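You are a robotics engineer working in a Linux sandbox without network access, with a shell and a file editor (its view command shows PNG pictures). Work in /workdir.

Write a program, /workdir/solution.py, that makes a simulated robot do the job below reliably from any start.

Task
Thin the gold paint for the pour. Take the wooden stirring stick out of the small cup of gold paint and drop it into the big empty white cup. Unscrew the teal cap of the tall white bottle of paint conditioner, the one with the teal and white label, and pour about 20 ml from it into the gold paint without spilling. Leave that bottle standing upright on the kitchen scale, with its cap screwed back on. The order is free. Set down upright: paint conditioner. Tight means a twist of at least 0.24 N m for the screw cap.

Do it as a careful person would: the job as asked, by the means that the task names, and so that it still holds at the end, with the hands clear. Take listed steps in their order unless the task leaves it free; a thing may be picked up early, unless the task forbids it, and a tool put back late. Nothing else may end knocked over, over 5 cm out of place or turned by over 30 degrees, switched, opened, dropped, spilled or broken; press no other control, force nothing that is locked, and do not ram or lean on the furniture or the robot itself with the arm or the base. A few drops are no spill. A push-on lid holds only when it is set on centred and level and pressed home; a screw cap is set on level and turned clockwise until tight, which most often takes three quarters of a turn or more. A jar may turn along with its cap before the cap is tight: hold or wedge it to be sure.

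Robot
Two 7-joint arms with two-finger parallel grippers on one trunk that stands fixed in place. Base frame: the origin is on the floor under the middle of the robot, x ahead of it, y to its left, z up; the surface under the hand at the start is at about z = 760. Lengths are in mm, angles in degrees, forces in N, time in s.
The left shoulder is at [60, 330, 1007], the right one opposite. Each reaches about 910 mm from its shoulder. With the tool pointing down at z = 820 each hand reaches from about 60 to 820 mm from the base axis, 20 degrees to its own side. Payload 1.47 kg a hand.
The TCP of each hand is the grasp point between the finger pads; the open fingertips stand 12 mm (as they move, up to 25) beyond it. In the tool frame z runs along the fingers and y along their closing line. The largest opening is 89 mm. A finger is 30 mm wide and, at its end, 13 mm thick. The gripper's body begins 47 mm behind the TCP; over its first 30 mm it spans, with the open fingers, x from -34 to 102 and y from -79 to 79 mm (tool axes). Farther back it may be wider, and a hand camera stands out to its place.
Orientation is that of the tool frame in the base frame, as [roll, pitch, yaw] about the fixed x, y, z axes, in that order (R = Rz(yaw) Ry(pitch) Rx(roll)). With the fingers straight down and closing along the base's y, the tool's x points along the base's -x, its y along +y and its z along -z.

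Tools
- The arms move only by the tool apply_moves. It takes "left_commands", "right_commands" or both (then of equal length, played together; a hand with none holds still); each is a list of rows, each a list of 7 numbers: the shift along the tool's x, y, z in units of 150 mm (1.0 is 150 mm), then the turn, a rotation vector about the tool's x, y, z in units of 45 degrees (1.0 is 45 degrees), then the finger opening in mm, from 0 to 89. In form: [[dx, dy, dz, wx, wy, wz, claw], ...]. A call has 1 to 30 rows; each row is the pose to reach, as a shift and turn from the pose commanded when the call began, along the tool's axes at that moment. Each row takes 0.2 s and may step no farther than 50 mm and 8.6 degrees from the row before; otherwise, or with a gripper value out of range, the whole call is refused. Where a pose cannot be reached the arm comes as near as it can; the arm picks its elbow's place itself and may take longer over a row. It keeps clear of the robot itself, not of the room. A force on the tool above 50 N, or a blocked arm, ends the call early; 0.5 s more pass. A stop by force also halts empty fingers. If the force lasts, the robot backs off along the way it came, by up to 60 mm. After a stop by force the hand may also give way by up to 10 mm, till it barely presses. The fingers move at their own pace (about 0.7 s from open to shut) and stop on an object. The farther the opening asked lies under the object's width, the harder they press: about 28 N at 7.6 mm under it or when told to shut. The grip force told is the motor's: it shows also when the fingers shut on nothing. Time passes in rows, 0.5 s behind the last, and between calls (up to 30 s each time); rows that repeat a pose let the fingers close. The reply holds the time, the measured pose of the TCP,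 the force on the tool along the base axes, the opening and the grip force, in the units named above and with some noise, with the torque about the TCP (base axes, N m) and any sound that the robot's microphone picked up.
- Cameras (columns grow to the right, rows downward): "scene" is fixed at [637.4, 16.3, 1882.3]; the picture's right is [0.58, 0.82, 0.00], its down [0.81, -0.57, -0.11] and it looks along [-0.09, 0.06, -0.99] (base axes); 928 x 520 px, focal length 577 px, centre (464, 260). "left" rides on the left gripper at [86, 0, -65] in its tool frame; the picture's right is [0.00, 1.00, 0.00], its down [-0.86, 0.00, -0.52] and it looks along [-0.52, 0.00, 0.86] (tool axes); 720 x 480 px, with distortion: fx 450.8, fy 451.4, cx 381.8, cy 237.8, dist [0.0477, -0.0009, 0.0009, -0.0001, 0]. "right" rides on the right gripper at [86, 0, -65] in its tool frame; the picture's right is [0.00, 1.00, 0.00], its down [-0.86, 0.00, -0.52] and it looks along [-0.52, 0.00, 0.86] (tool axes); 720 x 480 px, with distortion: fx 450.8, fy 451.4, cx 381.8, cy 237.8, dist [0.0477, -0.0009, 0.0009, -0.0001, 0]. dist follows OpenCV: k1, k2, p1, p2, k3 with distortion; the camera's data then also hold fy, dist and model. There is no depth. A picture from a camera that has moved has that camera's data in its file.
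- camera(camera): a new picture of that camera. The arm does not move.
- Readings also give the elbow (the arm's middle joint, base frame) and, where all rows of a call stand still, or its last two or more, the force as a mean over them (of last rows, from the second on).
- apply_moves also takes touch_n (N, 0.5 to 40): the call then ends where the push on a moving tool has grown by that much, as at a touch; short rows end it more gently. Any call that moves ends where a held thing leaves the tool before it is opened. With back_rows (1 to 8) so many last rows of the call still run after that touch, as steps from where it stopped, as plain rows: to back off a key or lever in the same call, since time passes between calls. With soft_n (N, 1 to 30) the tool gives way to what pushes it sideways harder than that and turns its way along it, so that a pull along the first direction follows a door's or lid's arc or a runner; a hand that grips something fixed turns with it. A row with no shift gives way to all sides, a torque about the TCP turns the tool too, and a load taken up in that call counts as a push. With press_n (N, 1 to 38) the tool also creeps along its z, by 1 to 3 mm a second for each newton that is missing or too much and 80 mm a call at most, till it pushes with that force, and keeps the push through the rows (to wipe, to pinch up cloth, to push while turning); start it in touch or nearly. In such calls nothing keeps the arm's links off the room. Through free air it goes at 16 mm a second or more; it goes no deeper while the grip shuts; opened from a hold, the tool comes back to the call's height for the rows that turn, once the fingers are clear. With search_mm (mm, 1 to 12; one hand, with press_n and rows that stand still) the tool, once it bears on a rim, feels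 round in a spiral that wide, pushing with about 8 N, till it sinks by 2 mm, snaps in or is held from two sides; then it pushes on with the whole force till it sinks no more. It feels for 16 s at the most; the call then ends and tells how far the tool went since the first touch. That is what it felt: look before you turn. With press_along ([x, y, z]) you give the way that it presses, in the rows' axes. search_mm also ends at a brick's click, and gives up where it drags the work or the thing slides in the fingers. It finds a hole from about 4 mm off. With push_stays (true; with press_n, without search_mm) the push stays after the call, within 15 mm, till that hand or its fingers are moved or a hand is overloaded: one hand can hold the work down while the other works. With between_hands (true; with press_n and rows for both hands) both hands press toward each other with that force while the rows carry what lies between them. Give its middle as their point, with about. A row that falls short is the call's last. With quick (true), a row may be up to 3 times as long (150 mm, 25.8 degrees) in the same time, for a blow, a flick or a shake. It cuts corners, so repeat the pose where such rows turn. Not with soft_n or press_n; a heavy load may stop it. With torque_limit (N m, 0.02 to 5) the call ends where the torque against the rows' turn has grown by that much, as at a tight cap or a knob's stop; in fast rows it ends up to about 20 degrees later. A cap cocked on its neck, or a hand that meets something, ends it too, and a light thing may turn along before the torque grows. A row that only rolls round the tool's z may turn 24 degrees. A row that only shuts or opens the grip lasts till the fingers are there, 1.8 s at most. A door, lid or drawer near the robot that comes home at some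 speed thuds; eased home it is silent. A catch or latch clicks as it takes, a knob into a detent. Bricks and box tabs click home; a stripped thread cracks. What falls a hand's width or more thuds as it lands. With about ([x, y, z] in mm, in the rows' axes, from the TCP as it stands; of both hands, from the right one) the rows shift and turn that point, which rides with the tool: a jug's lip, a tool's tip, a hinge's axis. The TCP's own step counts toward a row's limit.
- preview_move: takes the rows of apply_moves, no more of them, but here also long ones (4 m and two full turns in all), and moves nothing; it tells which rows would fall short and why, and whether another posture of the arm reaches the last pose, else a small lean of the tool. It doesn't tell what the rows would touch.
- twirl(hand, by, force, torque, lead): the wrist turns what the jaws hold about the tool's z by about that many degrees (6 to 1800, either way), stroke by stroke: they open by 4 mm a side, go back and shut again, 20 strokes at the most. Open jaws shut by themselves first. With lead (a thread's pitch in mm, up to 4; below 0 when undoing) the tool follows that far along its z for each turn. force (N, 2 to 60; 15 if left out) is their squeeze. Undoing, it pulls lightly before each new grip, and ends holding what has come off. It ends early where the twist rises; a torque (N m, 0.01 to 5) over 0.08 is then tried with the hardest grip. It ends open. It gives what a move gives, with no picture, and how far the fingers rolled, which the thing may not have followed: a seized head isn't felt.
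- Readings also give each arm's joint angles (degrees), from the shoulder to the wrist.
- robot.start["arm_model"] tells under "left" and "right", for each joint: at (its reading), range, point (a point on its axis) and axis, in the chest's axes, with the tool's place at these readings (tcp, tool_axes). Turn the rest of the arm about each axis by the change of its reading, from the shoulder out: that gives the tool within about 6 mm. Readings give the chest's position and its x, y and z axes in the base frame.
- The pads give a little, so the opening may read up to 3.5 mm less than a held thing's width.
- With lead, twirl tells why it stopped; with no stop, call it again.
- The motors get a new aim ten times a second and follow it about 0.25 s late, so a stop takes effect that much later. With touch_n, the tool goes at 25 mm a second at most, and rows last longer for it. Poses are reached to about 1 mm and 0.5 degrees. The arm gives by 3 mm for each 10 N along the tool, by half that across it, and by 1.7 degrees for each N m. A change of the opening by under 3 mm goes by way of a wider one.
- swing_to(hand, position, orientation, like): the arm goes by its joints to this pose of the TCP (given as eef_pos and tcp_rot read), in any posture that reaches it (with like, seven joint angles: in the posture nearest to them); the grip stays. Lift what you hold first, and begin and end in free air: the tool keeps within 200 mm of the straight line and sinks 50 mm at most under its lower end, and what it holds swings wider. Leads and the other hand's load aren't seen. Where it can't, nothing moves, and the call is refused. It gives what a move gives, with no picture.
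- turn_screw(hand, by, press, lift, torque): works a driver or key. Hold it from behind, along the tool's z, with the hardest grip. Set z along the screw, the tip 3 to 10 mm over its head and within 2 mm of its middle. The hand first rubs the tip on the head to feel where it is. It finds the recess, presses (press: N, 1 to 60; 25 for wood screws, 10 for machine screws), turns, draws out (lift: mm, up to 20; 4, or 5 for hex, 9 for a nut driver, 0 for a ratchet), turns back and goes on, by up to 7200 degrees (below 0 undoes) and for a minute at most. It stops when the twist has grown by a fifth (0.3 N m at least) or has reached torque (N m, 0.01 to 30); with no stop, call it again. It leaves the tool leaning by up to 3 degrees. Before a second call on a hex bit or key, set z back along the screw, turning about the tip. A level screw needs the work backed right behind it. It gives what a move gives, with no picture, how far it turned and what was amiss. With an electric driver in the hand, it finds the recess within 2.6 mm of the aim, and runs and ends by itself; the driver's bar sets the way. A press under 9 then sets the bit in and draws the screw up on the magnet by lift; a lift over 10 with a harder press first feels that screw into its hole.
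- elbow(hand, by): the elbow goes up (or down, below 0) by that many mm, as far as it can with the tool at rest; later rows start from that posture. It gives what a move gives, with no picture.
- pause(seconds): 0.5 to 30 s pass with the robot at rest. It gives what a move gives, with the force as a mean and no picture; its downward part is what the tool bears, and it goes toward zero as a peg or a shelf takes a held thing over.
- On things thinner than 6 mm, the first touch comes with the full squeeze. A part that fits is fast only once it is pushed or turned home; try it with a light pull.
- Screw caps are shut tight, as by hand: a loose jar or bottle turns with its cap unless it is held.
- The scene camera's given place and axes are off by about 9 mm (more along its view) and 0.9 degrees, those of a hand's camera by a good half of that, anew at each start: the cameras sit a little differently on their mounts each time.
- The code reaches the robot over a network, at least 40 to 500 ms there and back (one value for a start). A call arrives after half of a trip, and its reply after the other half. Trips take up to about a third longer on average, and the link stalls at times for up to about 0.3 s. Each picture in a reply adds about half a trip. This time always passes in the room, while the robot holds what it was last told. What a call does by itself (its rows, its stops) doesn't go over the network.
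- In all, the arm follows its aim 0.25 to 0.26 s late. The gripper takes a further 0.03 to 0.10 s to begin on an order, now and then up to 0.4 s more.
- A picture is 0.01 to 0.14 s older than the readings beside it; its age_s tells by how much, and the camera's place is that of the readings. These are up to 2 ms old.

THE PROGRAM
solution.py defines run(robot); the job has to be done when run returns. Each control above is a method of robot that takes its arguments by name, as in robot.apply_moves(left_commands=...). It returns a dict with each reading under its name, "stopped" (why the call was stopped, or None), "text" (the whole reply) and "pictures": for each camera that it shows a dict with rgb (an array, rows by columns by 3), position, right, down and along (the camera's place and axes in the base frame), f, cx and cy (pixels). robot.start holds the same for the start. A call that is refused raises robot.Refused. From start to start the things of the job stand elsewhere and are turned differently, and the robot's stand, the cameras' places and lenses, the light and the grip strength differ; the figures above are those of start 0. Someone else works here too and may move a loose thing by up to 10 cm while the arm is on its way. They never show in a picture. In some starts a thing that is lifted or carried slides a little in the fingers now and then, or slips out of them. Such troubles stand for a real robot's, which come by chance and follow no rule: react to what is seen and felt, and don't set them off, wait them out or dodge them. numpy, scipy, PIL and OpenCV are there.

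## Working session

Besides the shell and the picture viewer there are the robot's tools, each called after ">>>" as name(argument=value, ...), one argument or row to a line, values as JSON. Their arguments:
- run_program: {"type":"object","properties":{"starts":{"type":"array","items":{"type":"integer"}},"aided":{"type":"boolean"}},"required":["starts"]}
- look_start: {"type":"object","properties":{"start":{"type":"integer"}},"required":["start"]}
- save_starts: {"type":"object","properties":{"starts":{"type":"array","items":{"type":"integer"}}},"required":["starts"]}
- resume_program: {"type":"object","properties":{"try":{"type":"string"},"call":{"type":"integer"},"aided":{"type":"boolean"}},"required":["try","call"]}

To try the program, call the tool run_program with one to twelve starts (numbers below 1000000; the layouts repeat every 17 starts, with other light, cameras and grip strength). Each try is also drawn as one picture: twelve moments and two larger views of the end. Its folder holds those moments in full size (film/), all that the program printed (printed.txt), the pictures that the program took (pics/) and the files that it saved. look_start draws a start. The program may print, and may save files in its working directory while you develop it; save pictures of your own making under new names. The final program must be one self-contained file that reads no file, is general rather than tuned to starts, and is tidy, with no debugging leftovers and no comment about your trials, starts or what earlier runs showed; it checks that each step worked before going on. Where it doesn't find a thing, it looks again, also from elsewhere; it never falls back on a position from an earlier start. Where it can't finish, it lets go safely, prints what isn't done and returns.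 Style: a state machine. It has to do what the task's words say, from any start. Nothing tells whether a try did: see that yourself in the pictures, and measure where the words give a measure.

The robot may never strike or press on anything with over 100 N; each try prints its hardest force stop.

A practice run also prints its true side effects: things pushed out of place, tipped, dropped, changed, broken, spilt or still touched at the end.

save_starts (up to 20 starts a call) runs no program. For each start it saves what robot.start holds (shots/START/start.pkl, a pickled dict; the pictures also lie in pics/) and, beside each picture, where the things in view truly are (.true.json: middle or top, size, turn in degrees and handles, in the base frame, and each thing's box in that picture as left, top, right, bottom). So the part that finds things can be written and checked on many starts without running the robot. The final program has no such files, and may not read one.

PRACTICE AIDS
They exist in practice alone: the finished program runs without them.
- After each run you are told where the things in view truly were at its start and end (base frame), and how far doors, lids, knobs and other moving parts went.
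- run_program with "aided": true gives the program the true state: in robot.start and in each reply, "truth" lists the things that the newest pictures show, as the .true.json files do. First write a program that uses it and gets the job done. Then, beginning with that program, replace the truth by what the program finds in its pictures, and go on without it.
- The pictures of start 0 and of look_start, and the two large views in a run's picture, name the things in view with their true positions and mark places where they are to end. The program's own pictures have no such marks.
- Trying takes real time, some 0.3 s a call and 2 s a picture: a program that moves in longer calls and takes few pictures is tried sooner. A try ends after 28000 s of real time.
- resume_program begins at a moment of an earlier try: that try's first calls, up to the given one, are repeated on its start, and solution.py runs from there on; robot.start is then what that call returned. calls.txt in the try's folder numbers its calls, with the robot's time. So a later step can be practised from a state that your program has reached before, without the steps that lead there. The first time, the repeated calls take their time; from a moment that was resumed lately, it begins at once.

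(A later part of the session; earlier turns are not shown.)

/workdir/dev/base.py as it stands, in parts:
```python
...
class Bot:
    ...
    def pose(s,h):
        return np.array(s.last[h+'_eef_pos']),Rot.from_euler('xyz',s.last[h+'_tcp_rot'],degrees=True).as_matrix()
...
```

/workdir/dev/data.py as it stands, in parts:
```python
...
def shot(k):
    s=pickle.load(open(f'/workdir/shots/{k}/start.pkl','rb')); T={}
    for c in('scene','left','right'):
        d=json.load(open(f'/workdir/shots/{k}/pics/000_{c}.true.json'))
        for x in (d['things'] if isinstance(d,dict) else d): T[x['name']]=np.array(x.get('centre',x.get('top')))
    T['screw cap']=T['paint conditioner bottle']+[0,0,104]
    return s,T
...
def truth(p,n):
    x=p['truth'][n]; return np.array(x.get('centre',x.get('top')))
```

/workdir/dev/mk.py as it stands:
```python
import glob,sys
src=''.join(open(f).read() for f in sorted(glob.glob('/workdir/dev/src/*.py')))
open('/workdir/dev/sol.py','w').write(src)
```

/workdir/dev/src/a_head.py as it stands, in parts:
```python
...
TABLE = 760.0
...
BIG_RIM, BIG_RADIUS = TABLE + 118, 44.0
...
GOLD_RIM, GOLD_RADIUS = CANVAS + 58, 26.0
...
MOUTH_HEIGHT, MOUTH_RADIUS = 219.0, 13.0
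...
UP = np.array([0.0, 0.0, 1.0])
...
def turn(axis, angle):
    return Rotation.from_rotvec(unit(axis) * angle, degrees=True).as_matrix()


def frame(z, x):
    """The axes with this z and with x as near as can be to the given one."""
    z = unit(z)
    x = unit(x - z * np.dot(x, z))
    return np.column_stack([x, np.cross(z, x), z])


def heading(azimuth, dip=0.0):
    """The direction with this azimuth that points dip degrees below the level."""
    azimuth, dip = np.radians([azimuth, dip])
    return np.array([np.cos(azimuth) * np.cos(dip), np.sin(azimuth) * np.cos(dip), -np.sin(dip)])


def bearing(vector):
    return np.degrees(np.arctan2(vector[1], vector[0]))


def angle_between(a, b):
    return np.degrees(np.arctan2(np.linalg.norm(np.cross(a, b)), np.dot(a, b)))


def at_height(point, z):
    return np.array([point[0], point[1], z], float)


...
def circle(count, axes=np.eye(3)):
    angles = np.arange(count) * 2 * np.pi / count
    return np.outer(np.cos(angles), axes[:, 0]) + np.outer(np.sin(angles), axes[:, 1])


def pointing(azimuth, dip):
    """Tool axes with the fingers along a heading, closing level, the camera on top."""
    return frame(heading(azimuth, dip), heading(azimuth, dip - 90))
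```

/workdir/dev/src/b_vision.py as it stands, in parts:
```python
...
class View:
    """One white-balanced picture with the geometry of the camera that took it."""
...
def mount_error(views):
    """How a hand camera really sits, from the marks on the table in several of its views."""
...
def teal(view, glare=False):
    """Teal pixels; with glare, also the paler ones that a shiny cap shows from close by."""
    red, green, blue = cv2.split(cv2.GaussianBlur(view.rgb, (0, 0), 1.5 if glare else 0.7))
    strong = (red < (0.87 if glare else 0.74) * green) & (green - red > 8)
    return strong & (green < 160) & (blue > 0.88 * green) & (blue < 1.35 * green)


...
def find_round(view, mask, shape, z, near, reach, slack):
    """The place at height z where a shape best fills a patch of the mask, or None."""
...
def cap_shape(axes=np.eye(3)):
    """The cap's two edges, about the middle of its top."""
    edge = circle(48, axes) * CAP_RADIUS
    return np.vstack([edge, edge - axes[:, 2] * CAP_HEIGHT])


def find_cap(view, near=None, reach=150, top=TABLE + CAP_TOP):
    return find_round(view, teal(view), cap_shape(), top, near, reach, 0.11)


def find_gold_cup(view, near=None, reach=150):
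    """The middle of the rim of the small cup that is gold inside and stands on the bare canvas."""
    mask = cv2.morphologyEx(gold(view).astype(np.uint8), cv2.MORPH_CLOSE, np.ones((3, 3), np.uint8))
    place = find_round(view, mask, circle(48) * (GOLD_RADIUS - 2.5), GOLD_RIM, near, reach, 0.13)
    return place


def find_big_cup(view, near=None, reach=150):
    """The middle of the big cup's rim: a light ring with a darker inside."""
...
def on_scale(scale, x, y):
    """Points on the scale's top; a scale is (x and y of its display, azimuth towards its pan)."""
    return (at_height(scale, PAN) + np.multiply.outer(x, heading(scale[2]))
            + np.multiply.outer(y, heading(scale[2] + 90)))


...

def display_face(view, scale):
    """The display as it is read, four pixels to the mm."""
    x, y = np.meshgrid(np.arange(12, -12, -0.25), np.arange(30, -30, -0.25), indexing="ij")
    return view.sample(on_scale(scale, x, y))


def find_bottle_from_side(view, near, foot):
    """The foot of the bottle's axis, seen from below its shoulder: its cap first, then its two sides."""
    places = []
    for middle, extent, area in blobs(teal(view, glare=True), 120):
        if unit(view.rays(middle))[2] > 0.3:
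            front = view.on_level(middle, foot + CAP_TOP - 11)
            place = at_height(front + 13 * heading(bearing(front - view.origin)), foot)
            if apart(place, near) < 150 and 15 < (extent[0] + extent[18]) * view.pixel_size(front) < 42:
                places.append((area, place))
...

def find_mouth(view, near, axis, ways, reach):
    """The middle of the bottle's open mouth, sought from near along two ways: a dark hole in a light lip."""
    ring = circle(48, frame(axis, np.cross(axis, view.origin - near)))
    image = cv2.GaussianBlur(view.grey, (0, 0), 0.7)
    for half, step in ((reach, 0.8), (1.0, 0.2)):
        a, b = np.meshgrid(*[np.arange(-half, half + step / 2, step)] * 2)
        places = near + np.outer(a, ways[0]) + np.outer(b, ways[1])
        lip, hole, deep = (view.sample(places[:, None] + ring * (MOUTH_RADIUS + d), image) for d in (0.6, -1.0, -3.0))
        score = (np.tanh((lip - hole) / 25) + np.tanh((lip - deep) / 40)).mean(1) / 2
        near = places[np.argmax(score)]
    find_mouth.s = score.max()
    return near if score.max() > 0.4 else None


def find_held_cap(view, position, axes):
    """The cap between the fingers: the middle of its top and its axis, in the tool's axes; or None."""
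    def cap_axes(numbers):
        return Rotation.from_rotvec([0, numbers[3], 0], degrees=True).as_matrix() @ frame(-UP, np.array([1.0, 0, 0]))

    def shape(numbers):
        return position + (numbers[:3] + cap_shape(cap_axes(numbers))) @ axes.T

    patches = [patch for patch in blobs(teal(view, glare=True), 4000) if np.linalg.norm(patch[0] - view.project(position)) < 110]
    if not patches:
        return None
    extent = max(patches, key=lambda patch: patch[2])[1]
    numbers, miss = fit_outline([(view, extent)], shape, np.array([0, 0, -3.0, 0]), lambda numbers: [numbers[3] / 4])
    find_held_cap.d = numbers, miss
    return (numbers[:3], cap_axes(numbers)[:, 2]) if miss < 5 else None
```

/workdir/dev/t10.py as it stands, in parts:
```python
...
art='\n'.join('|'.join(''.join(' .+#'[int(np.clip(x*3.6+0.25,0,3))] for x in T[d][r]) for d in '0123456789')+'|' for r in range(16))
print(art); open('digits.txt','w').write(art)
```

```bash
cd /workdir/dev; python3 - <<'E'
import re
s=open('src/b_vision.py').read()
# tag debugging lines
s=re.sub(r'(?m)^(\s+(?:find_\w+|fit_display|paint_level)\.(?:score|miss|m|d|s) = .*)$',r'\1  #DBG',s)
s=s.replace('''    place = find_round(view, mask, circle(48) * (GOLD_RADIUS - 2.5), GOLD_RIM, near, reach, 0.13)
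    return place''','''    return find_round(view, mask, circle(48) * (GOLD_RADIUS - 1.5), GOLD_RIM, near, reach, 0.09)''')
s=s.replace('is gold inside and stands on the bare canvas.','is gold inside.')
s=s.replace("return find_round(view, teal(view), cap_shape(), top, near, reach, 0.11)","""for glare in (False, True):
        place = find_round(view, teal(view, glare), cap_shape(), top, near, reach, 0.06)
        if place is not None:
            return place
    return None""")
a=s.index('def find_mouth'); b=s.index('def find_held_cap')
s=s[:a]+'''def find_mouth(view, near, axis, spans):
    """The middle of the bottle's open mouth, a dark hole in a light lip, within near +- each of the spans."""
    ring = circle(40, frame(axis, np.cross(axis, view.origin - near)))
    image = cv2.GaussianBlur(view.grey, (0, 0), 0.7)
    for share in (1.0, 0.12, 0.03):
        steps = np.meshgrid(*[np.linspace(-1, 1, count) for count in (31, 31, 7)[:len(spans)]])
        places = near + np.stack(steps, -1).reshape(-1, len(spans)) @ (np.array(spans) * share)
        lip, hole, deep = (view.sample(places[:, None] + ring * (MOUTH_RADIUS + d), image) for d in (0.6, -1.0, -3.0))
        score = (np.tanh((lip - hole) / 25) + np.tanh((lip - deep) / 40)).mean(1) / 2
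        near = places[np.argmax(score)]
    find_mouth.s = score.max()  #DBG
    return near if score.max() > 0.7 else None


'''+s[b:]
a=s.index('def display_face'); b=s.index('def find_bottle_from_side')
art=open('digits.txt').read().split('\n')[:15]
s=s[:a]+'''DIGITS = """
'''+'\n'.join(art)+'''
"""


def read_display(view, scale):
    """The grams that the scale shows, if it plainly shows three digits."""
    x, y = np.meshgrid(np.arange(12, -12, -0.25), np.arange(30, -30, -0.25), indexing="ij")
    face = view.sample(on_scale(scale, x, y))
    rows = [row.split("|") for row in DIGITS.strip("\\n").split("\\n")]
    glyphs = [cv2.resize(np.float32([[-" .+#".index(mark) for mark in row[digit]] for row in rows]), None, fx=4, fy=4)
              for digit in range(10)]
    grams = 0
    for left in (11, 55, 100):
        cell = face[3:75, left:left + 55]
        scores = [cv2.matchTemplate(cell, glyph, cv2.TM_CCOEFF_NORMED).max() for glyph in glyphs]
        read_display.d = getattr(read_display, "d", [])[-2:] + [np.sort(scores)[-2:].round(2).tolist()]  #DBG
        if max(scores) < 0.85:
            return None
        grams = 10 * grams + int(np.argmax(scores))
    return grams


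'''+s[b:]
s+='''

def holds_stick(view, rim):
    """Whether wood or paint shows inside the big cup."""
    inside = view.sample(rim + circle(240) * np.linspace(1, BIG_RADIUS - 5, 40)[:, None, None], view.rgb)
    red, blue = inside[..., 0], inside[..., 2]
    warm = (blue < 0.84 * red) & (red - blue > 12)
    holds_stick.d = warm.mean()  #DBG
    return warm.mean() > 0.003
'''
open('src/b_vision.py','w').write(s)
E
cat > src/c_arm.py <<'E'


# ---------------------------------------------------------------- the arms

CAMERA_PLACE, CAMERA_LEAN = np.array([86.0, 0.0, -65.0]), 31.1
OPEN = 89.0
CLEAR = TABLE + 320  # a tool at this height passes over everything
FROM_ABOVE, FROM_THE_SIDE = (0, 20, 15, 90, 0, 70, 0), (0, 0, -30, 140, 90, 100, 10)
NARROWEST = {"stick": 0.8, "cap": 14.0, "bottle": 70.0}


class Trouble(Exception):
    """A step didn't work."""


class Slipped(Trouble):
    """A thing has left the fingers."""

    def __init__(self, thing):
        super().__init__(f"the {thing} slipped out of the fingers")
        self.thing = thing


def viewing(target, azimuth, dip, distance, above_middle=0.0):
    """The tool's pose from which its camera sees the target along a heading."""
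    axes = pointing(azimuth, dip + above_middle - CAMERA_LEAN)
    return target - heading(azimuth, dip) * distance - axes @ CAMERA_PLACE, axes


class Linkage:
    """An arm's joints, to choose postures and to tell what is in reach."""

    def __init__(self, start, hand):
        model = start["arm_model"][hand]
        chest, chest_axes = np.array(start["chest position"]), np.array(start["chest axes"])
        self.zero = np.array(model["at"])
        self.low, self.high = np.array(model["range"]).T
        self.points = np.array(model["point"]) @ chest_axes + chest
        self.axes = np.array(model["axis"]) @ chest_axes
        self.tool = np.array(model["tcp"]) @ chest_axes + chest, (np.array(model["tool_axes"]) @ chest_axes).T

    def forward(self, joints):
        spin, shift, points, axes = np.eye(3), np.zeros(3), [], []
        for point, axis, angle in zip(self.points, self.axes, joints - self.zero):
            points.append(spin @ point + shift)
            axes.append(spin @ axis)
            step = turn(axis, angle)
            shift, spin = shift + spin @ (point - step @ point), spin @ step
        return spin @ self.tool[0] + shift, spin @ self.tool[1], np.array(points), np.array(axes)

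    def solve(self, position, axes, like):
        """Joint angles near the given ones that reach a pose with some room to spare, or None."""
        joints = np.array(like, float)
        low, high = np.maximum(self.low + 5, [-180, -180, -180, 25, -180, -180, -180]), self.high - 5
        for _ in range(120):
            at, at_axes, points, hinges = self.forward(joints)
            miss = np.append((position - at) / 300, Rotation.from_matrix(axes @ at_axes.T).as_rotvec())
            if np.linalg.norm(miss) < 2e-3:
                return joints
            slopes = np.vstack([np.cross(hinges, at - points).T / 300, hinges.T])
            step = slopes.T @ np.linalg.solve(slopes @ slopes.T + 1e-3 * np.eye(6), miss)
            joints = np.clip(joints + np.degrees(step) * min(1, 0.3 / np.abs(step).max()), low, high)
        return None


class Arm:
    """One arm with its gripper and camera. Both arms share the newest readings."""

    def __init__(self, robot, hand, readings):
        self.robot, self.hand, self.readings = robot, hand, readings
        self.side = 1 if hand == "left" else -1
        self.linkage = Linkage(robot.start, hand)
        self.shoulder = self.linkage.points[0]
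        self.mount = np.zeros(6)
        self.claw = OPEN
        self.load = None

    def reading(self, name):
        return np.array(self.readings[f"{self.hand}_{name}"], float)

    @property
    def position(self):
        return self.reading("eef_pos")

    @property
    def axes(self):
        return Rotation.from_euler("xyz", self.reading("tcp_rot"), degrees=True).as_matrix()

    def outwards(self, point):
        return bearing(point - self.shoulder)

    def call(self, control, **arguments):
        try:
            reply = control(**arguments)
        except self.robot.Refused as refusal:
            raise Trouble(f"the robot refused a move ({refusal})") from refusal
        self.readings.update(reply)
        log_reply(self, control, reply)  #DBG
        return reply

    def check_load(self):
        if self.load and self.reading("opening") < NARROWEST[self.load]:
            thing, self.load = self.load, None
            raise Slipped(thing)

    def rest(self, seconds=0.5):
        self.call(self.robot.pause, seconds=seconds)
        self.check_load()

    def look(self, settle=True):
        if settle:
            self.rest()
        return View(self.robot.camera(camera=self.hand)["pictures"][self.hand], self.mount)

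    def follow(self, poses, touch=None):
        """Pass through the poses, one a row. Gives True if a touch ended it."""
        origin, axes = self.position, self.axes
        options = {"touch_n": touch} if touch else {}
        for first in range(0, len(poses), 30):
            part = poses[first:first + 30]
            rows = [[*(axes.T @ (point - origin) / 150).tolist(),
                     *(Rotation.from_matrix(axes.T @ spin).as_rotvec(degrees=True) / 45).tolist(), self.claw]
                    for point, spin in part]
            reply = self.call(self.robot.apply_moves, **{f"{self.hand}_commands": rows}, **options)
            self.check_load()
            if reply["stopped"]:
                if touch:
                    return True
                raise Trouble(f"the {self.hand} arm was stopped ({reply['stopped']})")
            origin, axes = part[-1]
        if np.linalg.norm(self.position - origin) > 15 or angle_between(self.axes[:, 2], axes[:, 2]) > 6:
            raise Trouble(f"the {self.hand} arm fell short of a pose")
        return False

    def line(self, start, end, step, step_turn):
        """Poses along a straight line. A long roll goes the way that the wrist has room for."""
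        (origin, axes), (position, goal) = start, end
        lean = angle_between(axes[:, 2], goal[:, 2])
        hinge = np.cross(axes[:, 2], goal[:, 2]) if lean > 1e-3 else UP
        roll = bearing(((turn(hinge, lean) @ axes).T @ goal)[:, 0])
        wrist = -self.side * self.reading("joint angles")[6]
        if abs(wrist + roll) > 165 and abs(roll) > 20:
            roll = min(roll, roll - 360 * np.sign(roll), key=lambda way: abs(wrist + way))
        count = int(max(1, np.ceil(np.linalg.norm(position - origin) / step), np.ceil(np.hypot(lean, roll) / step_turn)))
        return [(origin + (position - origin) * share, turn(hinge, lean * share) @ axes @ turn(UP, roll * share))
                for share in np.arange(1, count + 1) / count]

    def move(self, position, axes=None, step=35, step_turn=7, touch=None):
        goal = np.asarray(position, float), self.axes if axes is None else axes
        return self.follow(self.line((self.position, self.axes), goal, step, step_turn), touch)

    def place(self, position, axes, step=20, tolerance=0.6):
        """Move, and take out what is left of the error."""
        self.move(position, axes, step)
        for _ in range(3):
            self.rest()
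            if np.linalg.norm(self.position - position) < tolerance:
                break
            self.move(position, axes)

    def rise(self, height=CLEAR):
        if self.position[2] < height - 10:
            self.move(at_height(self.position, height))

    def posture(self, position, axes, like=FROM_ABOVE):
        like = np.array(like, float)
        if like[2] > 0:
            like[0] = -self.side * self.outwards(position) - 10
        return self.linkage.solve(position, axes, like)

    def first_in_reach(self, poses):
        for position, axes in poses:
            if self.posture(position, axes) is not None:
                return position, axes
        raise Trouble(f"a place is out of the {self.hand} arm's reach")

    def swing(self, position, axes, like=FROM_ABOVE):
        """Go to a pose high over the table, in a posture that leaves the joints room."""
        self.rise()
        joints = self.posture(position, axes, like)
        angles = Rotation.from_matrix(axes).as_euler("xyz", degrees=True)
        try:
            reply = self.call(self.robot.swing_to, hand=self.hand, position=position.tolist(), orientation=angles.tolist(),
                              **({} if joints is None else {"like": joints.tolist()}))
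        except Trouble:
            self.move(position, axes)
            return
        self.check_load()
        if reply["stopped"]:
            raise Trouble(f"the {self.hand} arm was stopped ({reply['stopped']})")

    def travel(self, position, axes, step=35):
        """Go up, across and down to a pose."""
        self.rise()
        self.move(at_height(position, max(position[2], CLEAR)), axes, step)
        if position[2] < CLEAR:
            self.move(position, axes, step)

    def open(self, width=OPEN):
        self.claw, self.load = width, None
        self.follow([(self.position, self.axes)])

    def grip(self, thing, least, most):
        self.claw = 0.0
        self.follow([(self.position, self.axes)] * 2)
        if not least < self.reading("opening") < most:
            raise Trouble(f"the fingers didn't close on the {thing}")
        self.load = thing

    def twirl(self, degrees, torque):
        """Turn the cap between the fingers; gives why it stopped and how far it went."""
        self.load = None
        reply = self.call(self.robot.twirl, hand=self.hand, by=degrees, force=30, torque=torque,
                          lead=float(np.copysign(THREAD_PITCH, degrees)))
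        self.claw = 0.0 if self.reading("grip_force") > 3 else float(self.reading("opening"))
        return str(reply["stopped"] or "")

    def park(self):
        self.swing(np.array([330.0, 480.0 * self.side, CLEAR + 40]), pointing(-30 * self.side, 90))

    def calibrate(self):
        """Find how the camera sits, from views of the table that are turned against each other."""
        views = [View(self.robot.start["pictures"][self.hand])]
        for middle in ((520, 260), (600, 180)):
            target = np.array([middle[0], middle[1] * self.side, TABLE])
            for azimuth, dip in ((170, 121), (110, 121), (45, 96)):
                self.swing(*viewing(target, -self.side * azimuth, dip, 420 / np.sin(np.radians(dip))))
                views.append(self.look())
            mount = mount_error(views)
            if mount is not None:
                self.mount = mount
                log("mount", self.hand, mount.round(3).tolist())  #DBG
                return
        raise Trouble(f"the {self.hand} camera couldn't be calibrated")
E
sed -i 's/^CAP_TOP, CAP_RADIUS.*/&\nTHREAD_PITCH = 4.0/' src/a_head.py
cat > t11.py <<'E'
import mk; from data import *; import sol; from sol import *
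import warnings; warnings.filterwarnings('ignore')
for l,F in pk('faces.pkl'):
    class V:
        def sample(s,p): return F
    print(l,read_display(V(),np.zeros(3)),read_display.d)
for k in(3,11,14):
    for n in('12_big','13_dropped'):
        p=pk(f'../runs/008_start{k}/{n}.pkl'); v=View(p,MOUNTS[k,'right'][:6]); C=truth(p,'big cup'); r=find_big_cup(v,C+[20,30,0]); print(k,n,r-C,find_big_cup.score.max(),holds_stick(v,r),holds_stick.d)
class Rb: pass
for k in range(17):
    s,T=shot(k); rb=Rb(); rb.start=s; L=Arm(rb,'left',dict(s)); R=Arm(rb,'right',dict(s)); G=at_height(T['gold paint cup'],858); P=T['kitchen scale pan']; B=T['paint conditioner bottle']
    f=lambda q: None if q is None else q.round().astype(int).tolist()
    if k==0:
        for A in(L,R):
            for az,dip in ((170, 121), (110, 121), (45, 96)):
                po=viewing(np.array([520,260*A.side,760.]),-A.side*az,dip,420/np.sin(np.radians(dip))); print(po[0],f(A.posture(*po)))
            print(f(A.posture(np.array([330.0, 480.0 * A.side, CLEAR + 40]), pointing(-30 * A.side, 90))))
    if k in(0,3,11,13):
        print(k,G,'stick',[f(R.posture(G+[-44,-31,35],pointing(35,d))) for d in(48,42,36)])
        print('  look',[f(R.posture(*viewing(G+[0,0,6],R.outwards(G)+d,68,220))) for d in(-20,25)],'watch',[f(R.posture(*viewing(G,a,54,210,8))) for a in(45,60)])
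        for psi in(-20,-30,-40):
            o=[];q=[26,13,-6,140,143,69,17]
            for th in(0,40,85):
                q=L.linkage.solve(at_height(G+97*heading(psi+90),955-th*.65),turn(heading(psi),th)@frame(heading(psi),-UP),q); o.append(f(q))
                if q is None: break
            print('  pour',psi,o)
E
python3 t11.py
```

```text
0 None [[0.17000000178813934, 0.2800000011920929]]
110 110 [[0.5699999928474426, 0.9800000190734863], [0.6000000238418579, 0.9800000190734863], [0.7699999809265137, 0.9700000286102295]]
324 324 [[0.7699999809265137, 0.9800000190734863], [0.6600000262260437, 0.9800000190734863], [0.5099999904632568, 0.9800000190734863]]
482 482 [[0.5099999904632568, 0.9800000190734863], [0.800000011920929, 0.9700000286102295], [0.6700000166893005, 0.9800000190734863]]
818 818 [[0.800000011920929, 0.9700000286102295], [0.5600000023841858, 0.9800000190734863], [0.800000011920929, 0.9700000286102295]]
1062 None [[0.5600000023841858, 0.9800000190734863], [0.800000011920929, 0.9700000286102295], [0.49000000953674316, 0.8100000023841858]]
628 628 [[0.7900000214576721, 0.9700000286102295], [0.6600000262260437, 0.9800000190734863], [0.800000011920929, 0.9700000286102295]]
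625 625 [[0.800000011920929, 0.9700000286102295], [0.6600000262260437, 0.9800000190734863], [0.800000011920929, 0.9800000190734863]]
0 None [[0.6600000262260437, 0.9800000190734863], [0.800000011920929, 0.9800000190734863], [0.18000000715255737, 0.1899999976158142]]
150 150 [[0.6299999952316284, 0.9800000190734863], [0.800000011920929, 0.9700000286102295], [0.7699999809265137, 0.9700000286102295]]
405 405 [[0.44999998807907104, 0.9800000190734863], [0.7799999713897705, 0.9700000286102295], [0.800000011920929, 0.9700000286102295]]
560 560 [[0.800000011920929, 0.9800000190734863], [0.800000011920929, 0.9800000190734863], [0.7699999809265137, 0.9700000286102295]]
884 884 [[0.800000011920929, 0.9700000286102295], [0.8100000023841858, 0.9700000286102295], [0.4300000071525574, 0.9800000190734863]]
913 913 [[0.7699999809265137, 0.9700000286102295], [0.5299999713897705, 0.9700000286102295], [0.7699999809265137, 0.9800000190734863]]
628 628 [[0.800000011920929, 0.9700000286102295], [0.6600000262260437, 0.9700000286102295], [0.800000011920929, 0.9700000286102295]]
629 629 [[0.7900000214576721, 0.9800000190734863], [0.6600000262260437, 0.9800000190734863], [0.7699999809265137, 0.9700000286102295]]
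0 None [[0.6600000262260437, 0.9800000190734863], [0.7699999809265137, 0.9700000286102295], [0.12999999523162842, 0.23999999463558197]]
153 153 [[0.6200000047683716, 0.9599999785423279], [0.7900000214576721, 0.9599999785423279], [0.7799999713897705, 0.9700000286102295]]
378 378 [[0.7699999809265137, 0.9599999785423279], [0.6299999952316284, 0.9800000190734863], [0.7799999713897705, 0.949999988079071]]
757 757 [[0.6299999952316284, 0.9800000190734863], [0.7799999713897705, 0.9700000286102295], [0.6299999952316284, 0.9800000190734863]]
923 923 [[0.7599999904632568, 0.9599999785423279], [0.6399999856948853, 0.9700000286102295], [0.7799999713897705, 0.9700000286102295]]
1077 None [[0.6399999856948853, 0.9700000286102295], [0.7799999713897705, 0.9700000286102295], [0.4099999964237213, 0.7699999809265137]]
628 628 [[0.800000011920929, 0.9700000286102295], [0.6499999761581421, 0.9700000286102295], [0.7799999713897705, 0.949999988079071]]
624 624 [[0.7900000214576721, 0.9599999785423279], [0.6399999856948853, 0.9700000286102295], [0.4099999964237213, 0.9700000286102295]]
3 12_big [ 0.  0. 59.] 0.96444315 True 0.03125
3 13_dropped [ 0.  0. 59.] 0.98284453 True 0.0496875
11 12_big [ 0.  0. 59.] 0.9545569 True 0.033229166666666664
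11 13_dropped [ 0.  0. 59.] 0.9962066 True 0.050729166666666665
14 12_big [ 2.  0. 59.] 0.9684083 True 0.0303125
14 13_dropped [ 0.  0. 59.] 0.99849033 True 0.08958333333333333
[ 356.1  231.1 1114.9] [8, -31, 7, 121, 4, 90, -156]
[ 463.1  103.6 1114.9] [10, -3, 19, 95, 1, 87, -81]
[ 515.6  264.4 1084.7] [-10, -18, 9, 123, 24, 59, -55]
[-43, -32, 10, 121, 5, 91, -65]
[ 356.1 -231.1 1114.9] [8, -31, 7, 121, 4, 90, -156]
[ 463.1 -103.6 1114.9] [10, -3, 19, 95, 1, 87, -81]
[ 515.6 -264.4 1084.7] [-10, -18, 9, 123, 24, 59, -55]
[-43, -32, 10, 121, 5, 91, -65]
0 [874.  82. 858.] stick [[20, 68, 14, 43, -6, 29, -10], [18, 65, 15, 53, -6, 16, -12], [16, 64, 18, 59, -5, 5, -14]]
  look [[40, 53, -16, 63, -31, 19, 54], [3, 58, 33, 60, 10, 23, -49]] watch [[-6, 56, 43, 82, 8, -2, -49], [-8, 63, 46, 65, 19, 22, -73]]
  pour -20 [[17, 58, -15, 62, 161, 33, 29], [25, 63, -28, 62, 167, 37, -5], [26, 67, -30, 62, 170, 39, -49]]
  pour -30 [[15, 65, -16, 52, 144, 38, 46], [19, 69, -25, 52, 150, 41, 8], [23, 74, -36, 52, 159, 45, -34]]
  pour -40 [[11, 78, -19, 31, 130, 43, 64], [11, 83, -23, 27, 134, 43, 24], None]
3 [774.  32. 858.] stick [[13, 40, 15, 94, -3, 6, -11], [11, 40, 18, 98, -1, -4, -14], [7, 42, 22, 101, 0, -14, -18]]
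  look [[52, 31, -29, 98, -57, 8, 80], [-14, 37, 45, 99, 33, 9, -69]] watch [[-28, 48, 63, 113, 26, -15, -70], [-27, 46, 55, 100, 47, 13, -98]]
  pour -20 [None]
  pour -30 [[21, 43, -12, 89, 155, 46, 26], [29, 47, -22, 89, 159, 51, -10], [37, 54, -33, 89, 165, 55, -49]]
  pour -40 [[19, 48, -13, 82, 141, 51, 38], [24, 52, -21, 82, 146, 56, -1], [30, 57, -30, 82, 152, 60, -43]]
11 [874. -18. 858.] stick [[7, 56, 19, 66, -2, 20, -21], [4, 55, 23, 72, 0, 10, -25], [0, 57, 28, 76, 0, 0, -30]]
  look [[39, 43, -21, 80, -38, 13, 62], [-9, 49, 36, 78, 17, 16, -54]] watch [[-22, 54, 52, 91, 20, 1, -69], [-20, 59, 46, 73, 27, 28, -84]]
  pour -20 [None]
  pour -30 [[20, 78, -15, 28, 145, 22, 48], [23, 83, -28, 25, 155, 24, 12], None]
  pour -40 [None]
13 [824. -18. 858.] stick [[5, 45, 20, 85, 0, 11, -21], [2, 46, 24, 90, 2, 1, -25], [-3, 48, 30, 93, 3, -8, -30]]
  look [[46, 35, -27, 93, -49, 9, 73], [-15, 41, 42, 93, 26, 11, -63]] watch [[-30, 50, 60, 104, 30, -6, -78], [-26, 50, 49, 89, 38, 22, -93]]
  pour -20 [None]
  pour -30 [[23, 56, -11, 65, 156, 35, 29], [30, 60, -23, 66, 162, 40, -5], [37, 67, -37, 66, 169, 44, -43]]
  pour -40 [[20, 62, -12, 56, 139, 40, 45], [24, 66, -21, 56, 146, 44, 7], [29, 71, -31, 55, 153, 48, -36]]
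```

```bash
cd /workdir/dev; cat > t12.py <<'E'
import mk; from data import *; import sol; from sol import *
import warnings; warnings.filterwarnings('ignore')
s,T=shot(0); K=Linkage(s,'left')
def fix(p,R,j3,q0):
    def r(x):
        q=np.r_[x[:2],j3,x[2:]]; a,B,_,_=K.forward(q); return np.r_[(a-p)/300,Rotation.from_matrix(B@R.T).as_rotvec()]
    f=least_squares(r,np.delete(q0,2)); return np.r_[f.x[:2],j3,f.x[2:]] if f.cost<1e-6 else None
for G in([874,-18],[874,82],[774,-18]):
  for psi in(-5,-10,-15,-20,-25,-30):
    o=[]
    for j3 in(-40,-15,10,35,60):
        q=fix(at_height(np.r_[G,0]+97*heading(psi+90),899),turn(heading(psi),84)@frame(heading(psi),-UP),j3,np.array([10,65,j3,60,165,40,-60.]))
        o.append('    --    ' if q is None else '%3d/%3d/%2d'%(q[3],q[4],q[5]))
    print(G,psi,round(bearing(np.r_[G,0]-[60,330,0])),o)
E
python3 t12.py
```

```text
[874, -18] -5 -23 [' 55/219/24', ' 58/210/32', ' 61/201/38', ' 62/191/42', ' 63/180/43']
[874, -18] -10 -23 [' 51/207/23', ' 54/199/29', ' 56/192/33', ' 57/184/35', ' 57/174/35']
[874, -18] -15 -23 [' 47/195/24', ' 49/188/27', ' 50/181/28', ' 49/174/27', ' 48/166/25']
[874, -18] -20 -23 [' 43/185/25', ' 43/176/25', ' 42/168/24', ' 39/160/20', ' 35/151/15']
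[874, -18] -25 -23 [' 36/175/26', ' 34/163/24', ' 30/151/20', ' 23/134/13', '    --    ']
[874, -18] -30 -23 ['    --    ', '    --    ', '    --    ', '    --    ', '    --    ']
[874, 82] -5 -17 [' 69/199/32', ' 71/193/36', ' 72/188/39', ' 72/181/41', ' 72/173/40']
[874, 82] -10 -17 [' 67/189/34', ' 68/184/36', ' 68/178/36', ' 67/172/35', ' 66/166/32']
[874, 82] -15 -17 [' 64/181/36', ' 64/174/36', ' 63/167/34', ' 62/162/30', ' 59/156/24']
[874, 82] -20 -17 [' 61/173/39', ' 60/164/37', ' 58/156/32', ' 56/148/26', ' 52/141/17']
[874, 82] -25 -17 [' 57/167/42', ' 55/155/38', ' 53/144/32', ' 50/133/24', ' 46/119/14']
[874, 82] -30 -17 [' 51/161/45', ' 49/147/40', ' 46/132/32', ' 44/116/24', ' 42/ 96/14']
[774, -18] -5 -26 [' 92/212/40', ' 94/207/48', ' 96/201/54', ' 97/194/59', ' 98/183/62']
[774, -18] -10 -26 [' 91/202/41', ' 93/198/47', ' 94/193/50', ' 95/187/53', ' 95/178/55']
[774, -18] -15 -26 [' 90/194/42', ' 91/189/46', ' 91/185/48', ' 92/179/48', ' 91/172/47']
[774, -18] -20 -26 [' 88/185/45', ' 89/180/46', ' 89/176/45', ' 88/171/44', ' 87/166/40']
[774, -18] -25 -26 [' 86/178/48', ' 86/172/46', ' 85/167/44', ' 84/162/40', ' 82/158/33']
[774, -18] -30 -26 [' 84/171/51', ' 83/164/47', ' 82/157/43', ' 80/152/36', ' 76/147/26']
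```

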